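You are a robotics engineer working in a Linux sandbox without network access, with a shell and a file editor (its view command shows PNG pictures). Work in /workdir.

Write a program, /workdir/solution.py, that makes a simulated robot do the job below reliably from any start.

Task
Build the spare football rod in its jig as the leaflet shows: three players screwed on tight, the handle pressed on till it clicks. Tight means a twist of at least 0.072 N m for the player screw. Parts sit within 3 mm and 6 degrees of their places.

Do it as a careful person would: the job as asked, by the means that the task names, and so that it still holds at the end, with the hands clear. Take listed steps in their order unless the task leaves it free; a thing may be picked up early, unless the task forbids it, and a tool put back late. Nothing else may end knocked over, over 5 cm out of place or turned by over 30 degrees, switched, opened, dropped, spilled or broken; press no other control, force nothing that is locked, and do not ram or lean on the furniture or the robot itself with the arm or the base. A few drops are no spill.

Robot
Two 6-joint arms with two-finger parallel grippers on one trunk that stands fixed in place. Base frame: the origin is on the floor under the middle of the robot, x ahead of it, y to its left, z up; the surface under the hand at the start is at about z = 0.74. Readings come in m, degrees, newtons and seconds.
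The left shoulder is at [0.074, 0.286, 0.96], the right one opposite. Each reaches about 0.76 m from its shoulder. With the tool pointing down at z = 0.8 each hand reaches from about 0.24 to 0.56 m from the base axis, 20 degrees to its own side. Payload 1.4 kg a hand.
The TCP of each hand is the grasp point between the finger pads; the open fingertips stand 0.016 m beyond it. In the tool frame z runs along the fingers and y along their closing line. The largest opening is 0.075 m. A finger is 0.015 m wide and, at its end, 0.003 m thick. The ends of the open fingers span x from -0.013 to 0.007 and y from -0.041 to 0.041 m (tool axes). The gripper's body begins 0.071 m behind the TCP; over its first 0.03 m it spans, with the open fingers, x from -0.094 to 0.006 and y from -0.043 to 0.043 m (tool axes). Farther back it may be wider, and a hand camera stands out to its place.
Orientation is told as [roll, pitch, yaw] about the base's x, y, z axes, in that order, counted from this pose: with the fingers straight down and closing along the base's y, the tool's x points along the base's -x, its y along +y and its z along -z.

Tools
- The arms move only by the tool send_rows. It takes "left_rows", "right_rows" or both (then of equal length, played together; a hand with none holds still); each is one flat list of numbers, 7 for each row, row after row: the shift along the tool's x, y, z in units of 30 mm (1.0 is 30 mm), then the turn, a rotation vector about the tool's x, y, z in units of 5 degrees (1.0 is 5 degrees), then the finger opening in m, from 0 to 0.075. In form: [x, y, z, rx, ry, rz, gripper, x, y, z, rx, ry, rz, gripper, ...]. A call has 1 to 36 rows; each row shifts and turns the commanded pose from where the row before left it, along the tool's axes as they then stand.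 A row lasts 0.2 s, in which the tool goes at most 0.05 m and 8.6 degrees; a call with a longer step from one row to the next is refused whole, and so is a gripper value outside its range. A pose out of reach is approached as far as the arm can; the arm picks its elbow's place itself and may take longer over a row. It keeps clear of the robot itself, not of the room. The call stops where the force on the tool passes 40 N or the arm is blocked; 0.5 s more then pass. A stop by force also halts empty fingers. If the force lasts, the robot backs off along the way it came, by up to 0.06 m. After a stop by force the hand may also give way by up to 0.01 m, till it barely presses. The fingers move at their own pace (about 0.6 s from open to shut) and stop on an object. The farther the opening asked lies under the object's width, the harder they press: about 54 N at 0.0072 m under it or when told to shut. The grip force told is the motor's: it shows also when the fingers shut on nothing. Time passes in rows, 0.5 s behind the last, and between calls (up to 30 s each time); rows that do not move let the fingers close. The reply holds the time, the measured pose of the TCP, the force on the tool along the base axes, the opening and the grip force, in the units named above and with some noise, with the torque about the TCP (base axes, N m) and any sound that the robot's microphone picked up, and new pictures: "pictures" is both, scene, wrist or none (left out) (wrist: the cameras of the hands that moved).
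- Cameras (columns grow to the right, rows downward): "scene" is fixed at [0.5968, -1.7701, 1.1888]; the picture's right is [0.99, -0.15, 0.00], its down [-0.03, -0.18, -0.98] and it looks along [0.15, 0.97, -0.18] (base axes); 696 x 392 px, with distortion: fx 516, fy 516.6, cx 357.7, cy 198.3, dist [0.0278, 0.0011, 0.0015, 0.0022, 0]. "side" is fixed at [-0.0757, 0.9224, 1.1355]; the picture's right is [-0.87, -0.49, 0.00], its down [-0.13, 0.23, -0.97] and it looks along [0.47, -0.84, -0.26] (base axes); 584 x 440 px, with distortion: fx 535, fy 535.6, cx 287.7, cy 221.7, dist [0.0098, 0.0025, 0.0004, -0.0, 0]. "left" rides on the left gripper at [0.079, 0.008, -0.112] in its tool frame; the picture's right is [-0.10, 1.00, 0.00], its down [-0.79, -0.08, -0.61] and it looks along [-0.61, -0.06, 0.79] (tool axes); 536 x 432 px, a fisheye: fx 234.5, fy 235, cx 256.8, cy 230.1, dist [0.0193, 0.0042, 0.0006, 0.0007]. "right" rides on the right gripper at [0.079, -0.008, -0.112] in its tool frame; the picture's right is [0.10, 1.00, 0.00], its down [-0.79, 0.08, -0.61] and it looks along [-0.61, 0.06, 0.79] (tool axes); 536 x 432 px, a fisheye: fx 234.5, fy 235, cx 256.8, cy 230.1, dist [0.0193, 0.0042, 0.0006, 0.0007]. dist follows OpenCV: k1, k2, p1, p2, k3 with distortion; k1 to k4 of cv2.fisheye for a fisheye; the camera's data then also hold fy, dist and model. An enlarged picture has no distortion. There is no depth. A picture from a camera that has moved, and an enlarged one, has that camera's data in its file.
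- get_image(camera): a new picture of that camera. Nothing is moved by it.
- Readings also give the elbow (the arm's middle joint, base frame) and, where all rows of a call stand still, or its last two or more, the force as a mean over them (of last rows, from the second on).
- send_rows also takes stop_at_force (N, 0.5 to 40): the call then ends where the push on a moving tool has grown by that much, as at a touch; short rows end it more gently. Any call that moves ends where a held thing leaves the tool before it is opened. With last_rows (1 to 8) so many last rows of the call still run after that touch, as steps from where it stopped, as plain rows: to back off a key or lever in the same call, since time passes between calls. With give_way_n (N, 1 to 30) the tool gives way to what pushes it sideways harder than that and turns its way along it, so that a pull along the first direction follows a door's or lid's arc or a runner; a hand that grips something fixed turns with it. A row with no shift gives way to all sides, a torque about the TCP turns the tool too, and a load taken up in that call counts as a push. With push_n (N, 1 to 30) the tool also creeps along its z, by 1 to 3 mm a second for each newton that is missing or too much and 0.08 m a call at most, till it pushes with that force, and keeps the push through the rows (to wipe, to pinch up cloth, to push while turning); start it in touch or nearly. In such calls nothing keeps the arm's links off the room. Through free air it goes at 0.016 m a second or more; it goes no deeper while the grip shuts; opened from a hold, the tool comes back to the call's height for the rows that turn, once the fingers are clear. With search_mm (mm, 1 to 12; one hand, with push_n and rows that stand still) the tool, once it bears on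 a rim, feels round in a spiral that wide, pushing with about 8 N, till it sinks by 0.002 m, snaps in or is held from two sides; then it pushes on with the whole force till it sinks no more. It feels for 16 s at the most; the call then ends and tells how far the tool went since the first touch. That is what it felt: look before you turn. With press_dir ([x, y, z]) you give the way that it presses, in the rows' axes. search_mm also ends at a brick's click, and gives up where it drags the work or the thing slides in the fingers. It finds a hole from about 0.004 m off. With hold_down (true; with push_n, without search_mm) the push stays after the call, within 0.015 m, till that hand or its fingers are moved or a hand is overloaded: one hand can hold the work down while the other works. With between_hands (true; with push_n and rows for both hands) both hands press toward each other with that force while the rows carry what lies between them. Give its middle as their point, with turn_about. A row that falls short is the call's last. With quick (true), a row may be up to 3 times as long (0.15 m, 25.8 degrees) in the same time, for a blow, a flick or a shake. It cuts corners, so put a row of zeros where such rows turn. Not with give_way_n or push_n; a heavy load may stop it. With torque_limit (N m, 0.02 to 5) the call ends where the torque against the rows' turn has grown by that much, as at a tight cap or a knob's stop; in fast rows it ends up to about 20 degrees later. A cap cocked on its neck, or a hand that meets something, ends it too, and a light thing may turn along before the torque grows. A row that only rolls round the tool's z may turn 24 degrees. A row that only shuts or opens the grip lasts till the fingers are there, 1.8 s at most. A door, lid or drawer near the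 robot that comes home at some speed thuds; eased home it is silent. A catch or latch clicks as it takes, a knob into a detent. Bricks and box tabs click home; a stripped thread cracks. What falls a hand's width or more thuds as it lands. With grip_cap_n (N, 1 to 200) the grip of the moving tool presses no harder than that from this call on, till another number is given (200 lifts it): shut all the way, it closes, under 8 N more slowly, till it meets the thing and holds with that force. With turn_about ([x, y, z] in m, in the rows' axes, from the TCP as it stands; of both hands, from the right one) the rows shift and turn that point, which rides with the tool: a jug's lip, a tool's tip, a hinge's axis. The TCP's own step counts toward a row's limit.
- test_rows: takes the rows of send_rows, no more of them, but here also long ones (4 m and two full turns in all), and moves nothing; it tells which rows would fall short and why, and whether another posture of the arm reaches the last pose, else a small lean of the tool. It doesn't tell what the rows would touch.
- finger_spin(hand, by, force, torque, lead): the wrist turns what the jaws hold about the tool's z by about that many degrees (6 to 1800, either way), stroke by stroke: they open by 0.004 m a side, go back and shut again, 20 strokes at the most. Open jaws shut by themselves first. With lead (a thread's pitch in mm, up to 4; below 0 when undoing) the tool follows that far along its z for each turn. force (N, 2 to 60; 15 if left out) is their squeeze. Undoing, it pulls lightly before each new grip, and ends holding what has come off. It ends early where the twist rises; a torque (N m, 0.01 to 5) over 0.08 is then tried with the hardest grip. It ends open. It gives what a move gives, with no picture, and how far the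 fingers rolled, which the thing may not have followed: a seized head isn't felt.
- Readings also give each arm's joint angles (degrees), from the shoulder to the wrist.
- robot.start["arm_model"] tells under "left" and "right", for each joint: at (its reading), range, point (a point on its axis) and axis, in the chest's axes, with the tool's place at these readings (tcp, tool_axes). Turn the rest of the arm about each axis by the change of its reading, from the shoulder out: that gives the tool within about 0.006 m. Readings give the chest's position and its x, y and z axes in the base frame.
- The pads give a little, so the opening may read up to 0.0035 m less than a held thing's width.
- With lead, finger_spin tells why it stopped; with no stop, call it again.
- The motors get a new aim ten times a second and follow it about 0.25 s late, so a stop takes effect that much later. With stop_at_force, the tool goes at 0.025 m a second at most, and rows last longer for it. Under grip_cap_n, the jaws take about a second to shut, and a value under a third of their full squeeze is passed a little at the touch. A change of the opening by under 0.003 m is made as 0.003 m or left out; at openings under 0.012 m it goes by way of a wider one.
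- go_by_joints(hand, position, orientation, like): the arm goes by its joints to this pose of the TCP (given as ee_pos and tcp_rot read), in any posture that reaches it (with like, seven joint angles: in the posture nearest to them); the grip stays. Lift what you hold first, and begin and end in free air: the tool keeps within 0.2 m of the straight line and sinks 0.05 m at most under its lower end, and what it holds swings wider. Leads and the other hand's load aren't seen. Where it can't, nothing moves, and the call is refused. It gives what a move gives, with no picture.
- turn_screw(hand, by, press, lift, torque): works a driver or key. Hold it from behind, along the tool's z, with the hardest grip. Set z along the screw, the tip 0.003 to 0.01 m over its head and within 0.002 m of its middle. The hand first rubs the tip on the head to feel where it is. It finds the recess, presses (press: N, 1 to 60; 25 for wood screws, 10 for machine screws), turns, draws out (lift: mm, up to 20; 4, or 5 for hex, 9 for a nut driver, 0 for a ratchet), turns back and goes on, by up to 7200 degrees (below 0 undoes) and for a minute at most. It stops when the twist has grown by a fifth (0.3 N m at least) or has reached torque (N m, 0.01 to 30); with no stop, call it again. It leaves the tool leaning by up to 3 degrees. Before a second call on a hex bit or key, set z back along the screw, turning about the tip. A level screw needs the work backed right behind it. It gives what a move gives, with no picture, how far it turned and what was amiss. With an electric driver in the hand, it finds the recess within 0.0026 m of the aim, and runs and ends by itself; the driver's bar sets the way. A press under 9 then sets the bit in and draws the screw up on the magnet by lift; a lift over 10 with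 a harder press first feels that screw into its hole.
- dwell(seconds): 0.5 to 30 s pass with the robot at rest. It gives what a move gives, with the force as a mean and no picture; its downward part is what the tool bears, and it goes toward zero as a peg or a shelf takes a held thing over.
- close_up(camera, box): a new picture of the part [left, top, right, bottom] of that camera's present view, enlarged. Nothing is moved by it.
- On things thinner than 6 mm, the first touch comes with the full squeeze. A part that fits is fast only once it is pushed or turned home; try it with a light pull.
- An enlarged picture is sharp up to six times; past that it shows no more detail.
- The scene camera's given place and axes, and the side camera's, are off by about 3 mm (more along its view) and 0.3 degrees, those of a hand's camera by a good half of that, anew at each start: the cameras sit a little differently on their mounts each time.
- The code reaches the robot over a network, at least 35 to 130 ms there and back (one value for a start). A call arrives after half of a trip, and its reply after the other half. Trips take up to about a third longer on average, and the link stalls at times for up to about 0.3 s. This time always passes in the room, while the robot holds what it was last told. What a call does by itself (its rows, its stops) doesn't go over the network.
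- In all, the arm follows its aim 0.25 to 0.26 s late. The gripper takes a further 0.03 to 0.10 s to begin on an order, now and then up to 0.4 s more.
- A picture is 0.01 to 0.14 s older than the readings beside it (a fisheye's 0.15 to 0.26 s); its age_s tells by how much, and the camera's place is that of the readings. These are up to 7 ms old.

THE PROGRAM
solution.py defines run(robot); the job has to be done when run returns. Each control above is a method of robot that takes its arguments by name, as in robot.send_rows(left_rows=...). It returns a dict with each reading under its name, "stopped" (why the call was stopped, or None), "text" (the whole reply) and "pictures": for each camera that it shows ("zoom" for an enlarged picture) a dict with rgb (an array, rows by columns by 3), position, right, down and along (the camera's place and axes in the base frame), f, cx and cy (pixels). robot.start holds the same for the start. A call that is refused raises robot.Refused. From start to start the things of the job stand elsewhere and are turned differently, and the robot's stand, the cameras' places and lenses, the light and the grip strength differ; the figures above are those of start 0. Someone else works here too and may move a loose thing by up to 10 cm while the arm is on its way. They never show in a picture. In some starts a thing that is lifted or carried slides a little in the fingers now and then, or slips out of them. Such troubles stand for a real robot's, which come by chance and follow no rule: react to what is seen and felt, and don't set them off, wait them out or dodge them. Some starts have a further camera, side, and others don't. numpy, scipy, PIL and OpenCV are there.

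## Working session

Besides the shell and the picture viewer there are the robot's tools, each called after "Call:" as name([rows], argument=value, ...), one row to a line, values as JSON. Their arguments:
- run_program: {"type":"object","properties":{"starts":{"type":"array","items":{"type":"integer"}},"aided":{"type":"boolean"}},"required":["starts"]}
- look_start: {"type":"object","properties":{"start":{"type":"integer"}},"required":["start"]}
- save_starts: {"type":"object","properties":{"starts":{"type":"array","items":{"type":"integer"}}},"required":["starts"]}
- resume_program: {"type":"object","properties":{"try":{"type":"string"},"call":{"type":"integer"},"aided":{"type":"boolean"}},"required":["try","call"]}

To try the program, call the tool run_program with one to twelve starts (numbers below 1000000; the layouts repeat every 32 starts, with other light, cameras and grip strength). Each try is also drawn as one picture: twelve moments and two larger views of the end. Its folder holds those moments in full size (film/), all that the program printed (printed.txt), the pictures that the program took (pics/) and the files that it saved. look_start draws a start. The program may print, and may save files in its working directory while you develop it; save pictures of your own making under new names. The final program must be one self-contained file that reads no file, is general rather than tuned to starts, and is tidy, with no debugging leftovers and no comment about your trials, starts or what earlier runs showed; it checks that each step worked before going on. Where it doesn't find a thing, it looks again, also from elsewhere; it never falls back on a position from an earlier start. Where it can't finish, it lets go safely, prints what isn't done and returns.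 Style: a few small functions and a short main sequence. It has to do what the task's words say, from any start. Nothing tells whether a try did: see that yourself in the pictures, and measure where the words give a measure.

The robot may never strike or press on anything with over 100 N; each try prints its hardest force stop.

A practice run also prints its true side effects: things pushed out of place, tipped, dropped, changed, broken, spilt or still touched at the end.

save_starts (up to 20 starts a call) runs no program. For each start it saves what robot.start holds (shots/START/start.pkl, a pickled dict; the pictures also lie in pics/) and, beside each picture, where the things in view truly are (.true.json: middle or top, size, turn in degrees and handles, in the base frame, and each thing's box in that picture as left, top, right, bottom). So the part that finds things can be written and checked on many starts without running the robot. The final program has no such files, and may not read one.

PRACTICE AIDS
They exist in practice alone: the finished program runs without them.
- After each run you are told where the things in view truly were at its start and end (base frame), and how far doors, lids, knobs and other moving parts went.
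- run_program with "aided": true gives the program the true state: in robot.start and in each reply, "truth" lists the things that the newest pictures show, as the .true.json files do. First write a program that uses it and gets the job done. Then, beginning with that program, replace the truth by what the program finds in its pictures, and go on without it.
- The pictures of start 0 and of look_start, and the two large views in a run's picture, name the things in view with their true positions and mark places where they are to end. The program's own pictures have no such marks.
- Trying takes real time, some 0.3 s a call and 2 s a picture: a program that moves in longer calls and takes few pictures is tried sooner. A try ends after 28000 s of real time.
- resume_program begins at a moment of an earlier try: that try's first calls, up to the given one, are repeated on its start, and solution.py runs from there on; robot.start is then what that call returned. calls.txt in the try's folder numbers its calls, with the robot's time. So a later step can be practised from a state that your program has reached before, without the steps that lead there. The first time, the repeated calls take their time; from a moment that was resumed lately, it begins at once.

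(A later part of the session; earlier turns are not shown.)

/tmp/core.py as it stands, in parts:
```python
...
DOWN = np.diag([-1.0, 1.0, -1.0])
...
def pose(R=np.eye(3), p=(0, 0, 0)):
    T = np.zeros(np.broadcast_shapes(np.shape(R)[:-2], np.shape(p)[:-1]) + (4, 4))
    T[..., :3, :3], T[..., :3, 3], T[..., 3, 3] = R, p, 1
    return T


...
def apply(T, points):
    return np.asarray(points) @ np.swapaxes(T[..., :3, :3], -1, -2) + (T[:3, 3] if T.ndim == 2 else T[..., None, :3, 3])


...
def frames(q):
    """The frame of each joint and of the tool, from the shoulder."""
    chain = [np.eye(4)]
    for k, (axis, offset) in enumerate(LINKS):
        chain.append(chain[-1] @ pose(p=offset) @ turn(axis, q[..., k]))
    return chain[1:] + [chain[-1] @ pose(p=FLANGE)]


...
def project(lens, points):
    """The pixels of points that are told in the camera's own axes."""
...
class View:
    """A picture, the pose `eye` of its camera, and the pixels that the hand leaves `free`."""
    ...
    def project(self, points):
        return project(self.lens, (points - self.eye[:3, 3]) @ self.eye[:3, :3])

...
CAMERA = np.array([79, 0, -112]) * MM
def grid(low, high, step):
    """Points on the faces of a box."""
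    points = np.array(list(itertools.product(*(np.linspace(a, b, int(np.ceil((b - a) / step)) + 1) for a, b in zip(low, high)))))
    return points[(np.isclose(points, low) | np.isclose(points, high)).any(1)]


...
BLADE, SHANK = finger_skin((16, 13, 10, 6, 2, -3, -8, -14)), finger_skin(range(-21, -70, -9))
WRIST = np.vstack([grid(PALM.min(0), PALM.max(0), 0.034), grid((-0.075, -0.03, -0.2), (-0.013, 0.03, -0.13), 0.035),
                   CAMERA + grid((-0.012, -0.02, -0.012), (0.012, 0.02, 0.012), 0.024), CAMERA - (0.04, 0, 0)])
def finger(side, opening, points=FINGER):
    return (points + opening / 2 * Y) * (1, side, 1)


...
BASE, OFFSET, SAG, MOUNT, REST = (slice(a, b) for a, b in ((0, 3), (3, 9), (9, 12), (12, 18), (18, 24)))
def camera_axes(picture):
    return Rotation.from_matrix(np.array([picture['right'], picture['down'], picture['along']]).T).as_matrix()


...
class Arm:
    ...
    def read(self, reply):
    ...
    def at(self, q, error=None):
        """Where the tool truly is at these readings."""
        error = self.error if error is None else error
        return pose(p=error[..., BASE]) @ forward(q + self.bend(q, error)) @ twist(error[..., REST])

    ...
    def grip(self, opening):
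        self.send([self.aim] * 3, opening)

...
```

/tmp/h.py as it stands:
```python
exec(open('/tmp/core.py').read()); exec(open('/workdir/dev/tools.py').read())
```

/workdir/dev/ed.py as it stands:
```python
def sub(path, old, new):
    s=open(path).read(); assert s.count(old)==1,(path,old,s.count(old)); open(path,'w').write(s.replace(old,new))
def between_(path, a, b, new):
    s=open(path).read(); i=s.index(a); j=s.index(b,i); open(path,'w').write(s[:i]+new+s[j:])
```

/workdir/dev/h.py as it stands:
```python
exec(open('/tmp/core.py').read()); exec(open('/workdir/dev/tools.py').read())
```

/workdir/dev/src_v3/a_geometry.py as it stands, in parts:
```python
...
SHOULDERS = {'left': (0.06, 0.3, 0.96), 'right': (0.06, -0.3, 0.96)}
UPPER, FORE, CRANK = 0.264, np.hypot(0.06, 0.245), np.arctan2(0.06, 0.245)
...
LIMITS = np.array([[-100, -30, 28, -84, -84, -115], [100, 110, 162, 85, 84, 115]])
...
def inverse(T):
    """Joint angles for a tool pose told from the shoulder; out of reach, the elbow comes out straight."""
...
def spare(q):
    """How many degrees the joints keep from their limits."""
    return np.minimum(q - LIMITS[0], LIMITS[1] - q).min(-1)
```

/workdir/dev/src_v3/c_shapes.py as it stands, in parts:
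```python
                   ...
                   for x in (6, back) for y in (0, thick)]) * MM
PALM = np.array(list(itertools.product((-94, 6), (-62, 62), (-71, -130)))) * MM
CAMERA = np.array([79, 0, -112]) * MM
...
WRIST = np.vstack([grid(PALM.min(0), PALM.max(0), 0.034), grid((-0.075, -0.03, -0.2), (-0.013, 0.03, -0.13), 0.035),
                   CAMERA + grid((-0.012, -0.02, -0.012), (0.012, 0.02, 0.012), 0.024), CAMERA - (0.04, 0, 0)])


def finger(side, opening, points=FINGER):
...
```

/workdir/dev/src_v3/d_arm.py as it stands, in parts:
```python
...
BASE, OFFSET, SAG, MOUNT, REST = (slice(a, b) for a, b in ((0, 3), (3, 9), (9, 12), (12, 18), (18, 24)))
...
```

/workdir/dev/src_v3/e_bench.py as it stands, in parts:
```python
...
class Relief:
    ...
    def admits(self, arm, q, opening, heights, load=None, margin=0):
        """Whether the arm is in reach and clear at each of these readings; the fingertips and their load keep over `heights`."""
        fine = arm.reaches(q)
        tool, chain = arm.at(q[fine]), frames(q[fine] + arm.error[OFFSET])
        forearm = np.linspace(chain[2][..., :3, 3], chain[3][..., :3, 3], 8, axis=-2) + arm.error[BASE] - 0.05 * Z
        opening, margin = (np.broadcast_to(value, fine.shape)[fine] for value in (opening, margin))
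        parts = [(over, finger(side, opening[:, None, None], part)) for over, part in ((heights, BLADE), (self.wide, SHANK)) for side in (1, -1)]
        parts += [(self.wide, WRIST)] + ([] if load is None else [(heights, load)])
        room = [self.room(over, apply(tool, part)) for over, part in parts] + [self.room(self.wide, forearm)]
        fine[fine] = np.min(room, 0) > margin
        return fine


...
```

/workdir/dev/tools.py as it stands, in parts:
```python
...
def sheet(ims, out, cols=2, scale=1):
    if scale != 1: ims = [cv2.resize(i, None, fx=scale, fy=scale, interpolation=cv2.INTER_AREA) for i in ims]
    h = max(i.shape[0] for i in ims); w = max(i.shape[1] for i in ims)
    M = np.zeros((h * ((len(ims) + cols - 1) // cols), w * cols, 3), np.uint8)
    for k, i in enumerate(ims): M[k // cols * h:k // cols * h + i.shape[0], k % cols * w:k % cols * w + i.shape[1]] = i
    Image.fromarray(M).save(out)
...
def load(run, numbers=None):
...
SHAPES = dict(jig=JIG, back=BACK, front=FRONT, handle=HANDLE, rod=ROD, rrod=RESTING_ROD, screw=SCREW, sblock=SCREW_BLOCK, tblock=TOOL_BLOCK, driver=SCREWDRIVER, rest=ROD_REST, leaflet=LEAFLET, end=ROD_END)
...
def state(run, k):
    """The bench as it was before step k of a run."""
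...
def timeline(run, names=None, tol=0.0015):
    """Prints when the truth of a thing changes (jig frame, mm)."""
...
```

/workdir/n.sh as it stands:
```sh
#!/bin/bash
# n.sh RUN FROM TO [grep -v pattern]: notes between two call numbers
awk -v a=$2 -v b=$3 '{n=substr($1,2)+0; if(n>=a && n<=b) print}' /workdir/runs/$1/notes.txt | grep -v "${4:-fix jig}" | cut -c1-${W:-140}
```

Call:
run_program(starts=[0], aided=true)

```text
start 0: the program ran to its end; ended at 10 s after 12 calls; force stops 0; side effects: none; picture: runs/034_start0/film.png
truly, at the start (base frame, m): drilled steel rod middle [0.651, 0.099, 0.762], turned 90.0 degrees; player back half middle [0.334, 0.304, 0.749], turned -5.0 degrees; player front half middle [0.36, -0.09, 0.747], turned -23.0 degrees; player back half middle [0.346, 0.144, 0.749], turned 101.0 degrees; player front half middle [0.631, -0.278, 0.747], turned 2.0 degrees; player back half middle [0.348, 0.067, 0.749], turned -78.0 degrees; player front half middle [0.373, -0.443, 0.747], turned 83.0 degrees; player screw middle [0.344, -0.223, 0.743], turned -136.0 degrees; player screw middle [0.288, -0.232, 0.743], turned -94.0 degrees; player screw middle [0.339, -0.278, 0.743], turned 148.0 degrees; rod handle middle [0.548, -0.288, 0.756], turned -107.0 degrees; screw block middle [0.435, -0.29, 0.75], turned -90.0 degrees; electric cross screwdriver middle [0.55, -0.441, 0.899], turned 0.0 degrees; electric cross screwdriver shaft middle [0.55, -0.44, 0.795], turned to -0.0 degrees (shut 0.0, open 360.0); tool block middle [0.55, -0.44, 0.775], turned 0.0 degrees
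truly, at the end (base frame, m): drilled steel rod middle [0.651, 0.099, 0.762], turned 90.0 degrees; player back half middle [0.334, 0.304, 0.749], turned -5.0 degrees; player front half middle [0.36, -0.09, 0.747], turned -23.0 degrees; player back half middle [0.346, 0.144, 0.749], turned 101.0 degrees; player front half middle [0.631, -0.278, 0.747], turned 2.0 degrees; player back half middle [0.348, 0.067, 0.749], turned -78.0 degrees; player front half middle [0.373, -0.443, 0.747], turned 83.0 degrees; player screw middle [0.344, -0.223, 0.743], turned -136.0 degrees; player screw middle [0.288, -0.232, 0.743], turned -94.0 degrees; player screw middle [0.339, -0.278, 0.743], turned 148.0 degrees; rod handle middle [0.548, -0.288, 0.756], turned -107.0 degrees; screw block middle [0.435, -0.29, 0.75], turned -90.0 degrees; electric cross screwdriver middle [0.55, -0.441, 0.899], turned 0.0 degrees; way bar (green end pushed in: it drives in; red: o middle [0.55, -0.446, 0.848], slid to 0.005 (shut -0.005, open 0.005); electric cross screwdriver shaft middle [0.55, -0.44, 0.795], turned to -0.0 degrees (shut 0.0, open 360.0); tool block middle [0.55, -0.44, 0.775], turned 0.0 degrees
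truly, parts that move: electric cross screwdriver shaft turns from 0 (shut) to 360 (open) degrees: -0 at the start, -0 to -0 on the way, -0 at the end; way bar (green end pushed in: it drives in; red: o slides from -5 (shut) to 5 (open) mm: 5 at the start, 5 to 5 on the way, 5 at the end
```

```bash
cd /workdir && cat > /tmp/g.py <<'EOF'
exec(open('/workdir/dev/h.py').read())
out = pickle.load(open('runs/034_start0/grip.pkl','rb')); ims=[]
for z,p,r,o in out:
    eye = pose(camera_axes(z), z['position']); v = View(z, eye)
    T = pose(Rotation.from_euler('xyz', r, degrees=True).as_matrix() @ DOWN, p)
    im = cv2.resize(z['rgb'], None, fx=1.2, fy=1.2, interpolation=cv2.INTER_CUBIC)
    for pts,c in ((WRIST,(255,0,0)),(np.vstack([finger(s,o,np.vstack([BLADE,SHANK])) for s in (1,-1)]),(0,255,0))):
        for u in v.project(apply(T, pts)): cv2.circle(im, tuple(int(x) for x in u*1.2), 1, c, -1)
    ims.append(im); print(z['rgb'].shape, z['f'])
sheet(ims,'/tmp/a.png',3)
EOF
python3 /tmp/g.py
```

```text
(390, 696, 3) 1677.8
(390, 696, 3) 1677.8
(390, 696, 3) 1677.8
```

View /tmp/a.png

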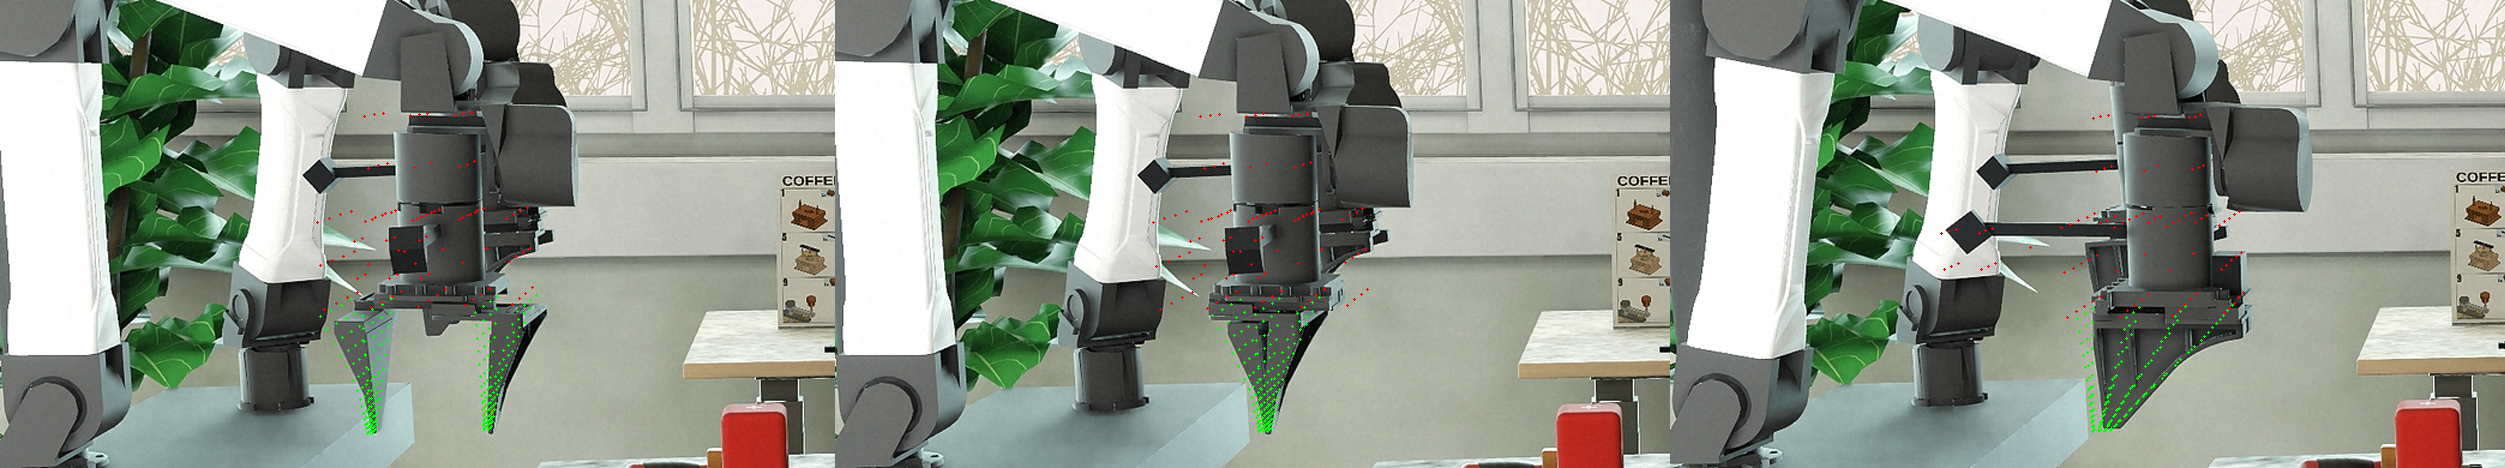

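```bash
cd /workdir && cat > /tmp/g.py <<'EOF'
exec(open('/workdir/dev/h.py').read())
for s in (0,1,3,4,5,10):
    print(s); timeline(f'033_start{s}', ['electric cross screwdriver', 'tool block'], 0.001)
L = pickle.load(open('runs/033_start0/log.pkl','rb'))
for t in L[0]['truth'] + L[1]['truth']:
    if 'electric' in t['name'] or 'tool' in t['name'] or 'bar' in t['name']: print(t)
EOF
python3 /tmp/g.py | cut -c1-260
```

```text
0
v0 [1] electric cross screwdriver [  55. -481.  115.] 0.0 {'tilt': 0, 'foot_top_z': [0.832, 0.966]}
v0 [1] electric cross screwdriver shaft [  55. -480.   11.] None {'moves': 'turns', 'axis': [0.0, -0.01, 1.0], 'pivot': [0.55, -0.44, 0.746], 'now': -0.0, 'shut_open': [0.0, 360.0]}
v0 [1] tool block [  55. -480.   -9.] 0.0 {'tilt': 0, 'foot_top_z': [0.74, 0.81]}
1
v0 [1] electric cross screwdriver [  55. -481.  115.] 0.0 {'tilt': 0, 'foot_top_z': [0.832, 0.966]}
v0 [1] electric cross screwdriver shaft [  55. -480.   11.] None {'moves': 'turns', 'axis': [0.0, -0.01, 1.0], 'pivot': [0.55, -0.29, 0.746], 'now': -0.0, 'shut_open': [0.0, 360.0]}
v0 [1] tool block [  55. -480.   -9.] 0.0 {'tilt': 0, 'foot_top_z': [0.74, 0.81]}
3
v0 [1] electric cross screwdriver [  55. -481.  115.] 0.0 {'tilt': 0, 'foot_top_z': [0.832, 0.966]}
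v0 [1] electric cross screwdriver shaft [  55. -480.   11.] None {'moves': 'turns', 'axis': [0.0, -0.01, 1.0], 'pivot': [0.5, -0.39, 0.746], 'now': -0.0, 'shut_open': [0.0, 360.0]}
v0 [1] tool block [  55. -480.   -9.] 0.0 {'tilt': 0, 'foot_top_z': [0.74, 0.81]}
v28 [87] electric cross screwdriver [  56. -481.  115.] 0.0 {'tilt': 1, 'foot_top_z': [0.832, 0.966]}
v149 [713] electric cross screwdriver [  58. -478.  115.] -16.0 {'tilt': 2, 'foot_top_z': [0.831, 0.967]}
4
v0 [1] electric cross screwdriver [  55. -481.  115.] 0.0 {'tilt': 0, 'foot_top_z': [0.832, 0.966]}
v0 [1] electric cross screwdriver shaft [  55. -480.   11.] None {'moves': 'turns', 'axis': [0.0, -0.01, 1.0], 'pivot': [0.55, -0.39, 0.746], 'now': -0.0, 'shut_open': [0.0, 360.0]}
v0 [1] tool block [  55. -480.   -9.] 0.0 {'tilt': 0, 'foot_top_z': [0.74, 0.81]}
5
v0 [1] electric cross screwdriver [  55. -481.  115.] 0.0 {'tilt': 0, 'foot_top_z': [0.832, 0.966]}
v0 [1] electric cross screwdriver shaft [  55. -480.   11.] None {'moves': 'turns', 'axis': [0.0, -0.01, 1.0], 'pivot': [0.55, -0.24, 0.746], 'now': -0.0, 'shut_open': [0.0, 360.0]}
v0 [1] tool block [  55. -480.   -9.] 0.0 {'tilt': 0, 'foot_top_z': [0.74, 0.81]}
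10
v0 [1] electric cross screwdriver [  55. -481.  115.] 0.0 {'tilt': 0, 'foot_top_z': [0.832, 0.966]}
v0 [1] electric cross screwdriver shaft [  55. -480.   11.] None {'moves': 'turns', 'axis': [0.0, -0.01, 1.0], 'pivot': [0.6, -0.39, 0.746], 'now': -0.0, 'shut_open': [0.0, 360.0]}
v0 [1] tool block [  55. -480.   -9.] 0.0 {'tilt': 0, 'foot_top_z': [0.74, 0.81]}
{'name': 'electric cross screwdriver', 'centre': [0.55, -0.441, 0.899], 'size': [0.042, 0.042, 0.134], 'yaw': 0.0, 'tilt': 0, 'foot_top_z': [0.832, 0.966]}
{'name': 'electric cross screwdriver shaft', 'centre': [0.55, -0.44, 0.795], 'moves': 'turns', 'axis': [0.0, -0.01, 1.0], 'pivot': [0.55, -0.44, 0.746], 'now': -0.0, 'shut_open': [0.0, 360.0]}
{'name': 'tool block', 'centre': [0.55, -0.44, 0.775], 'size': [0.105, 0.07, 0.07], 'yaw': 0.0, 'tilt': 0, 'foot_top_z': [0.74, 0.81]}
{'name': 'electric cross screwdriver', 'centre': [0.55, -0.441, 0.899], 'size': [0.042, 0.042, 0.134], 'yaw': 0.0, 'tilt': 0, 'foot_top_z': [0.832, 0.966]}
{'name': 'electric cross screwdriver shaft', 'centre': [0.55, -0.44, 0.795], 'moves': 'turns', 'axis': [0.0, -0.01, 1.0], 'pivot': [0.55, -0.44, 0.746], 'now': -0.0, 'shut_open': [0.0, 360.0]}
{'name': 'tool block', 'centre': [0.55, -0.44, 0.775], 'size': [0.105, 0.07, 0.07], 'yaw': 0.0, 'tilt': 0, 'foot_top_z': [0.74, 0.81]}
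```

```bash
cd /workdir && cat > /tmp/g.py <<'EOF'
exec(open('/workdir/dev/h.py').read())
run='033_start3'
L = pickle.load(open(f'runs/{run}/log.pkl','rb'))
for k,r in enumerate(L[:152]):
    t=[t for t in r['truth'] if t['name']=='electric cross screwdriver']
    if t and k>120: print(k, r['n'], r['hand'], t[0]['centre'], t[0]['yaw'], t[0]['tilt'])
M = pickle.load(open(f'runs/{run}/moves.pkl','rb'))
b = state(run, 10); print([(k, (t.T[:3,3]*1000).round()) for t in b.things for k,s in SHAPES.items() if s is t.shape and k in ('tblock','sblock')])
D = np.array([.055,-.481])
for m in M:
    if m['hand']!='right' or not 20<m['n']<715: continue
    arm=b.arms[1]; q=np.vstack([m['q0'],m['aims']]); T=arm.at(q)
    out={}
    for name,pts in (('palm',grid((-.094,-.043,-.11),(.006,.043,-.071),.01)),('cam',CAMERA+grid((-.1,-.012,-.015),(.015,.012,.015),.01)),('motor',grid((-.075,-.03,-.25),(-.013,.03,-.11),.01)),('fing',np.vstack([finger(s,m['width'],np.vstack([BLADE,SHANK])) for s in (1,-1)]))):
        P=apply(T,pts); d=np.hypot(np.maximum(np.abs(P[...,:2]-D).max(-1)-.021,0), np.maximum(P[...,2]-.182,0)); out[name]=(round(d.min()*1000), int(d.min(1).argmin()))
    if min(v[0] for v in out.values())<35: print(m['n'], len(q), out, m['width'], m['q0'].round(), m['q'].round())
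EOF
python3 /tmp/g.py | cut -c1-260
```

```text
124 589 left [0.501, -0.391, 0.899] 0.0 1
125 593 left [0.501, -0.391, 0.899] 0.0 1
126 595 left [0.501, -0.391, 0.899] 0.0 1
127 601 left [0.501, -0.391, 0.899] 0.0 1
128 603 left [0.501, -0.391, 0.899] 0.0 1
129 605 left [0.501, -0.391, 0.899] 0.0 1
130 608 left [0.501, -0.391, 0.899] 0.0 1
131 612 left [0.501, -0.391, 0.899] 0.0 1
136 649 left [0.501, -0.391, 0.899] 0.0 1
137 651 left [0.501, -0.391, 0.899] 0.0 1
138 658 left [0.501, -0.391, 0.899] 0.0 1
139 660 left [0.501, -0.391, 0.899] 0.0 1
140 662 left [0.501, -0.391, 0.899] 0.0 1
141 664 left [0.501, -0.391, 0.899] 0.0 1
142 674 left [0.501, -0.391, 0.899] 0.0 1
143 679 right [0.501, -0.391, 0.899] 0.0 1
144 683 right [0.501, -0.391, 0.899] 0.0 1
145 685 right [0.501, -0.391, 0.899] 0.0 1
146 699 right [0.501, -0.391, 0.899] 0.0 1
147 703 right [0.501, -0.391, 0.899] 0.0 1
148 705 right [0.501, -0.391, 0.899] 0.0 1
149 713 right [0.503, -0.388, 0.899] -16.0 2
[('tblock', array([  53., -479.,   27.])), ('sblock', array([ -62., -330.,  -23.]))]
92 15 {'palm': (42, 14), 'cam': (68, 13), 'motor': (53, 13), 'fing': (25, 14)} 0.075 [39. 46. 84. 65.  1.  2.] [ 3. 42. 90. 62. -2. -8.]
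95 34 {'palm': (37, 8), 'cam': (69, 0), 'motor': (54, 0), 'fing': (27, 0)} 0.075 [ 3. 42. 90. 62. -2. -8.] [-55.   0. 105.  75.  -0.  -0.]
319 38 {'palm': (33, 16), 'cam': (93, 19), 'motor': (67, 20), 'fing': (33, 16)} 0.0471 [-56.   0. 105.  75.   0.  -1.] [ 49.  36. 101.  40.  -4.  59.]
382 18 {'palm': (30, 16), 'cam': (53, 16), 'motor': (40, 16), 'fing': (27, 16)} 0.0461 [-55.   1. 105.  76.  -0.   1.] [-29.  47.  76.  71.   6.  23.]
385 27 {'palm': (33, 0), 'cam': (55, 0), 'motor': (42, 0), 'fing': (29, 0)} 0.0461 [-29.  47.  76.  71.   6.  23.] [-20.  23. 123.  23.   2.  -2.]
388 9 {'palm': (31, 1), 'cam': (113, 1), 'motor': (60, 1), 'fing': (32, 1)} 0.0461 [-20.  23. 123.  23.   2.  -2.] [-20.  26. 123.  21.   2.  -2.]
390 9 {'palm': (30, 1), 'cam': (113, 1), 'motor': (59, 1), 'fing': (32, 1)} 0.0461 [-20.  26. 123.  21.   2.  -2.] [-20.  28. 124.  18.   2.  -2.]
392 9 {'palm': (29, 1), 'cam': (112, 1), 'motor': (58, 1), 'fing': (30, 1)} 0.0461 [-20.  28. 124.  18.   2.  -2.] [-20.  28. 123.  18.   1.  -2.]
394 9 {'palm': (30, 1), 'cam': (112, 1), 'motor': (59, 1), 'fing': (31, 1)} 0.0461 [-20.  28. 123.  18.   1.  -2.] [-20.  28. 124.  18.   1.  -2.]
397 4 {'palm': (32, 1), 'cam': (114, 1), 'motor': (60, 1), 'fing': (36, 1)} 0.0291 [-20.  28. 124.  18.   1.  -2.] [-20.  23. 122.  24.   1.  -2.]
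```

```bash
cd /workdir && W=170 ./n.sh 033_start3 697 716 xxx; cat >> /tmp/g.py <<'EOF'
print()
for m in M:
    if 703<=m['n']<=713:
        arm=b.arms[m['hand']=='right']; q=np.vstack([m['q0'],m['aims']]); T=arm.at(q)
        print(m['n'], m['hand'], m['width'], m['force'], 'end', m['q'].round())
        if len(q)>12:
            for qq,t in zip(q,T):
                ch=frames(qq); print('  ', qq.round(), (t[:3,3]*1000).round(), 'cam', (apply(t,CAMERA)*1000).round(), 'wrist', ((ch[3][:3,3]+arm.error[BASE])*1000).round(), 'elbow', ((ch[2][:3,3]+arm.error[BASE])*1000).round())
EOF
python3 /tmp/g.py | cut -c1-200 | awk '/^$/{f=1} f'; sed -n '706,714p' runs/033_start3/calls.txt | cut -c1-200
```

```text
[699] v146 near screw 0.63 (-164.4 -391.4 -39.2 | 0.0 4.4 112.0) moved [ 4.8  5.2  0.4  0.6  0.  -8. ]
[699] v146 refine sblock 0.00 (-60.8 -332.0 -23.2 | -0.1 0.0 -0.5) moved [0. 0. 0. 0. 0. 0.]
[699] PLAN 0.0 right screw (-164.4 -391.4 -39.2 | 0.0 4.4 112.0) grip (-1.7 0.0 11.7 | 0.0 39.3 180.0) 0.021 to (0.0 -190.0 45.0 | -135.0 90.0 0.0) True
[703] v147 near screw 0.87 (-163.9 -392.4 -39.2 | 0.0 4.4 112.0) moved [-1.1 -0.1 -0.1  0.   0.   0. ]
[705] v148 near screw 0.91 (-163.9 -392.4 -39.2 | 0.0 4.4 112.0) moved [0. 0. 0. 0. 0. 0.]
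[707] grip off [ 0.   0.6 -1.4  0.   0.7  0. ] q [-26.  44. 119.  44.  24.  39.]
[708] width 0.0077
[713] v149 refine screw 0.86 (0.4 -191.5 60.9 | 178.3 82.9 -46.5) moved [ 0.4  0.3 -1.3 -0.   6.9  0.1]
[713] v149 fix jig 0.97 (-0.0 -0.8 0.6 | 0.0 0.2 0.2) moved [-0.  -0.8  0.6  0.   0.2  0.2]
[713] v149 refine front 0.72 (0.5 -191.0 -0.1 | 0.2 0.0 -0.2) moved [ 0.5 -1.  -0.1  0.2  0.  -0.2]
[713] tip [ 2.1 -2.5 15.7] hold (-6.1 -0.3 11.6 | -179.9 -47.0 -0.1)
[714] peck 0 [-0.3  2.   2.2  0.3  0.1 -0.3] miss [-0.2  1.2 -0.5]
[715] v150 refine screw 0.62 (0.5 -189.0 48.0 | 10.5 89.6 145.3) moved [-1.  -0.4 -0.  -0.  -0.1  0.2]
[715] v150 fix jig 0.81 (1.5 0.5 -0.1 | -0.0 -0.2 -0.4) moved [ 1.5  0.5 -0.1 -0.  -0.2 -0.4]
[715] v150 refine front 0.74 (0.4 -190.9 0.0 | 0.3 0.0 -0.3) moved [ 0.4 -0.9  0.   0.3  0.  -0.3]
[715] tip [-0.3  1.6  3.2] hold (-6.8 0.1 10.9 | -179.7 -46.9 -0.4)
[716] peck 1 [ 0.1 -1.3 -6.9  0.1  0.1 -0.2] miss [-0.1  0.6 -0.6]

704 right 0.0207 [-0.4, 0.9, 1.4] end [-26.  40. 121.  47.  23.  40.]
706 right 0.0207 [-1.8, -0.2, 4.8] end [-26.  44. 120.  44.  24.  39.]
707 right 0.0207 [-1.0, -0.6, 5.4] end [-26.  44. 119.  44.  24.  39.]
708 right 0.0077 [0.2, -0.4, 4.6] end [-26.  44. 119.  45.  24.  39.]
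710 right 0.0077 [1.4, -0.6, -0.4] end [-26.  39. 120.  50.  24.  39.]
712 right 0.0077 [-0.6, -1.8, 0.8] end [ 42.  37.  93.  47. -50.  89.]
   [-26.  39. 120.  50.  24.  39.] [-167. -392.    4.] cam [-165. -394.  141.] wrist [ -83. -532.  176.] elbow [-213. -469.  383.]
   [-24.  36. 118.  53.  26.  38.] [-154. -386.   25.] cam [-158. -391.  162.] wrist [ -74. -526.  198.] elbow [-222. -459.  392.]
   [-23.  33. 116.  56.  27.  38.] [-147. -381.   42.] cam [-154. -388.  179.] wrist [ -68. -520.  216.] elbow [-228. -452.  398.]
   [-21.  32. 115.  58.  25.  41.] [-142. -378.   48.] cam [-147. -378.  185.] wrist [ -60. -510.  228.] elbow [-231. -444.  401.]
   [-18.  32. 114.  57.  21.  43.] [-137. -376.   44.] cam [-142. -366.  181.] wrist [ -52. -494.  234.] elbow [-230. -436.  402.]
   [-15.  31. 113.  56.  18.  46.] [-132. -373.   41.] cam [-137. -353.  177.] wrist [ -44. -477.  239.] elbow [-229. -428.  403.]
   [-12.  31. 112.  56.  14.  48.] [-126. -370.   39.] cam [-132. -340.  173.] wrist [ -37. -460.  245.] elbow [-229. -419.  404.]
   [ -9.  30. 111.  56.  10.  51.] [-120. -367.   38.] cam [-128. -327.  169.] wrist [ -32. -443.  251.] elbow [-229. -411.  405.]
   [ -6.  30. 110.  55.   7.  53.] [-113. -363.   38.] cam [-124. -313.  165.] wrist [ -27. -425.  257.] elbow [-230. -403.  406.]
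   [ -3.  30. 109.  55.   3.  56.] [-105. -359.   38.] cam [-121. -300.  161.] wrist [ -23. -407.  264.] elbow [-231. -395.  407.]
   [ -0.  29. 108.  55.  -1.  58.] [ -97. -355.   39.] cam [-117. -287.  157.] wrist [ -21. -388.  270.] elbow [-232. -387.  408.]
   [  3.  29. 107.  54.  -4.  61.] [ -89. -349.   41.] cam [-114. -274.  153.] wrist [ -19. -369.  276.] elbow [-234. -380.  409.]
   [  6.  28. 106.  54.  -8.  63.] [ -79. -343.   44.] cam [-111. -261.  149.] wrist [ -19. -350.  283.] elbow [-236. -372.  410.]
   [  9.  28. 105.  54. -12.  66.] [ -70. -335.   48.] cam [-108. -248.  146.] wrist [ -20. -332.  289.] elbow [-239. -365.  411.]
   [ 12.  28. 103.  53. -15.  68.] [ -61. -327.   53.] cam [-105. -235.  143.] wrist [ -22. -313.  296.] elbow [-241. -358.  412.]
   [ 15.  27. 102.  53. -19.  71.] [ -52. -318.   59.] cam [-102. -221.  141.] wrist [ -25. -294.  303.] elbow [-245. -351.  413.]
   [ 18.  27. 101.  53. -23.  73.] [ -43. -307.   65.] cam [-100. -208.  140.] wrist [ -29. -275.  309.] elbow [-248. -345.  413.]
   [ 21.  26. 100.  52. -26.  76.] [ -34. -296.   73.] cam [ -97. -194.  139.] wrist [ -35. -257.  316.] elbow [-252. -339.  414.]
   [ 24.  26.  99.  52. -30.  78.] [ -26. -283.   82.] cam [ -94. -180.  140.] wrist [ -41. -239.  323.] elbow [-257. -333.  415.]
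   [ 27.  26.  98.  52. -33.  81.] [ -18. -270.   93.] cam [ -92. -165.  141.] wrist [ -49. -221.  330.] elbow [-261. -327.  416.]
   [ 29.  25.  97.  51. -37.  83.] [ -12. -255.  104.] cam [ -90. -150.  143.] wrist [ -57. -204.  337.] elbow [-266. -322.  417.]
   [ 32.  25.  96.  51. -41.  86.] [  -7. -240.  116.] cam [ -89. -135.  147.] wrist [ -67. -187.  344.] elbow [-271. -317.  417.]
   [ 35.  24.  95.  51. -44.  88.] [  -2. -224.  129.] cam [ -88. -119.  151.] wrist [ -78. -171.  351.] elbow [-276. -312.  418.]
   [ 38.  24.  94.  50. -48.  91.] [   0. -207.  143.] cam [ -88. -103.  157.] wrist [ -89. -156.  358.] elbow [-281. -308.  419.]
   [ 41.  24.  93.  50. -52.  94.] [   1. -189.  158.] cam [-89. -87. 164.] wrist [-102. -141.  365.] elbow [-287. -304.  420.]
   [ 42.  28.  93.  49. -50.  91.] [  -1. -185.  127.] cam [-95. -85. 135.] wrist [ -93. -131.  338.] elbow [-273. -292.  411.]
   [ 42.  31.  92.  48. -50.  90.] [  -3. -182.  107.] cam [-97. -83. 117.] wrist [ -88. -124.  321.] elbow [-265. -283.  405.]
   [ 42.  34.  92.  47. -50.  89.] [  -5. -180.   88.] cam [-100.  -82.   99.] wrist [ -85. -118.  303.] elbow [-258. -275.  398.]
   [ 42.  36.  92.  47. -49.  88.] [  -7. -178.   68.] cam [-104.  -82.   80.] wrist [ -81. -113.  284.] elbow [-250. -267.  390.]
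   [ 43.  38.  92.  46. -49.  88.] [  -9. -178.   59.] cam [-107.  -82.   71.] wrist [ -80. -110.  275.] elbow [-247. -264.  386.]
706 1154.1 s send_rows
707 1156.3 s send_rows
708 1157.7 s send_rows
709 1157.7 s test_rows
710 1158.9 s send_rows
711 1159.2 s test_rows
712 1165.6 s send_rows
713 1165.9 s close_up
714 1168.5 s send_rows
```

```bash
cd /workdir
cat > /tmp/e1.py <<'EOF'
exec(open('/workdir/dev/ed.py').read())
A,C,D,E,F,G,H,I = ('/workdir/src/'+n for n in ('a_geometry.py','c_shapes.py','d_arm.py','e_bench.py','f_find.py','g_carry.py','h_build.py','i_main.py'))
import glob; print(glob.glob('/workdir/src/*'))
# A
sub(A, '''    """How many degrees the joints keep from their limits."""
    return np.minimum(q - LIMITS[0], LIMITS[1] - q).min(-1)''', '''    """How many degrees the joints keep from their limits; of a stretched arm, 2.2 mm of reach count as one."""
    reach = np.sqrt(UPPER ** 2 + FORE ** 2 + 2 * UPPER * FORE * np.cos(np.radians(q[..., 2]) - CRANK))
    return np.minimum(np.minimum(q - LIMITS[0], LIMITS[1] - q).min(-1), (0.5123 - reach) / 0.0022)''')
# J
sub(C, '''CAMERA - (0.04, 0, 0)])
''', '''CAMERA - (0.04, 0, 0)])
FOREARM, WRIST_MOTOR = grid((-0.095, -0.03, 0.07), (-0.025, 0.03, 0.28), 0.07), grid((-0.1, -0.033, 0.04), (0.03, 0.033, 0.11), 0.045)
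''')
sub(C, 'itertools.product((-94, 6), (-62, 62), (-71, -130))', 'itertools.product((-94, 6), (-62, 62), (-71, -130))')
between_(E, "        tool, chain = arm.at(q[fine])", "        fine[fine] = np.min(room", '''        tool, chain = arm.at(q[fine]), frames(q[fine] + arm.error[OFFSET])
        opening, margin = (np.broadcast_to(value, fine.shape)[fine] for value in (opening, margin))
        over_shanks = self.easy if heights is self.tight else self.wide
        parts = [(over, finger(side, opening[:, None, None], part)) for over, part in ((heights, BLADE), (over_shanks, SHANK)) for side in (1, -1)]
        parts += [(self.wide, WRIST)] + ([] if load is None else [(heights, load)])
        room = [self.room(over, apply(tool, part)) for over, part in parts]
        room += [self.room(self.wide, apply(link, part) + arm.error[BASE]) for link, part in zip(chain[2:], (FOREARM, WRIST_MOTOR))]
''')
EOF
python3 /tmp/e1.py && ./build.sh && cat > /tmp/g.py <<'EOF'
exec(open('/workdir/dev/h.py').read())
out = pickle.load(open('runs/034_start0/grip.pkl','rb')); ims=[]
for z,p,r,o in out[1:]:
    eye = pose(camera_axes(z), z['position']); v = View(z, eye)
    T = pose(Rotation.from_euler('xyz', r, degrees=True).as_matrix() @ DOWN, p); S=np.array(SHOULDERS['right'])
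    ch = frames(inverse(pose(p=-S)@T))
    im = cv2.resize(z['rgb'], None, fx=1.2, fy=1.2, interpolation=cv2.INTER_CUBIC)
    for pts,c in ((apply(ch[2],FOREARM)+S,(255,0,0)),(apply(ch[3],WRIST_MOTOR)+S,(0,255,0))):
        for u in v.project(pts): cv2.circle(im, tuple(int(x) for x in u*1.2), 2, c, -1)
    ims.append(im)
sheet(ims,'/tmp/a.png',2)
EOF
python3 /tmp/g.py
```

```text
['/workdir/src/b_vision.py', '/workdir/src/c_shapes.py', '/workdir/src/a_geometry.py', '/workdir/src/i_main.py', '/workdir/src/f_find.py', '/workdir/src/g_carry.py', '/workdir/src/h_build.py', '/workdir/src/d_arm.py', '/workdir/src/e_bench.py']
```

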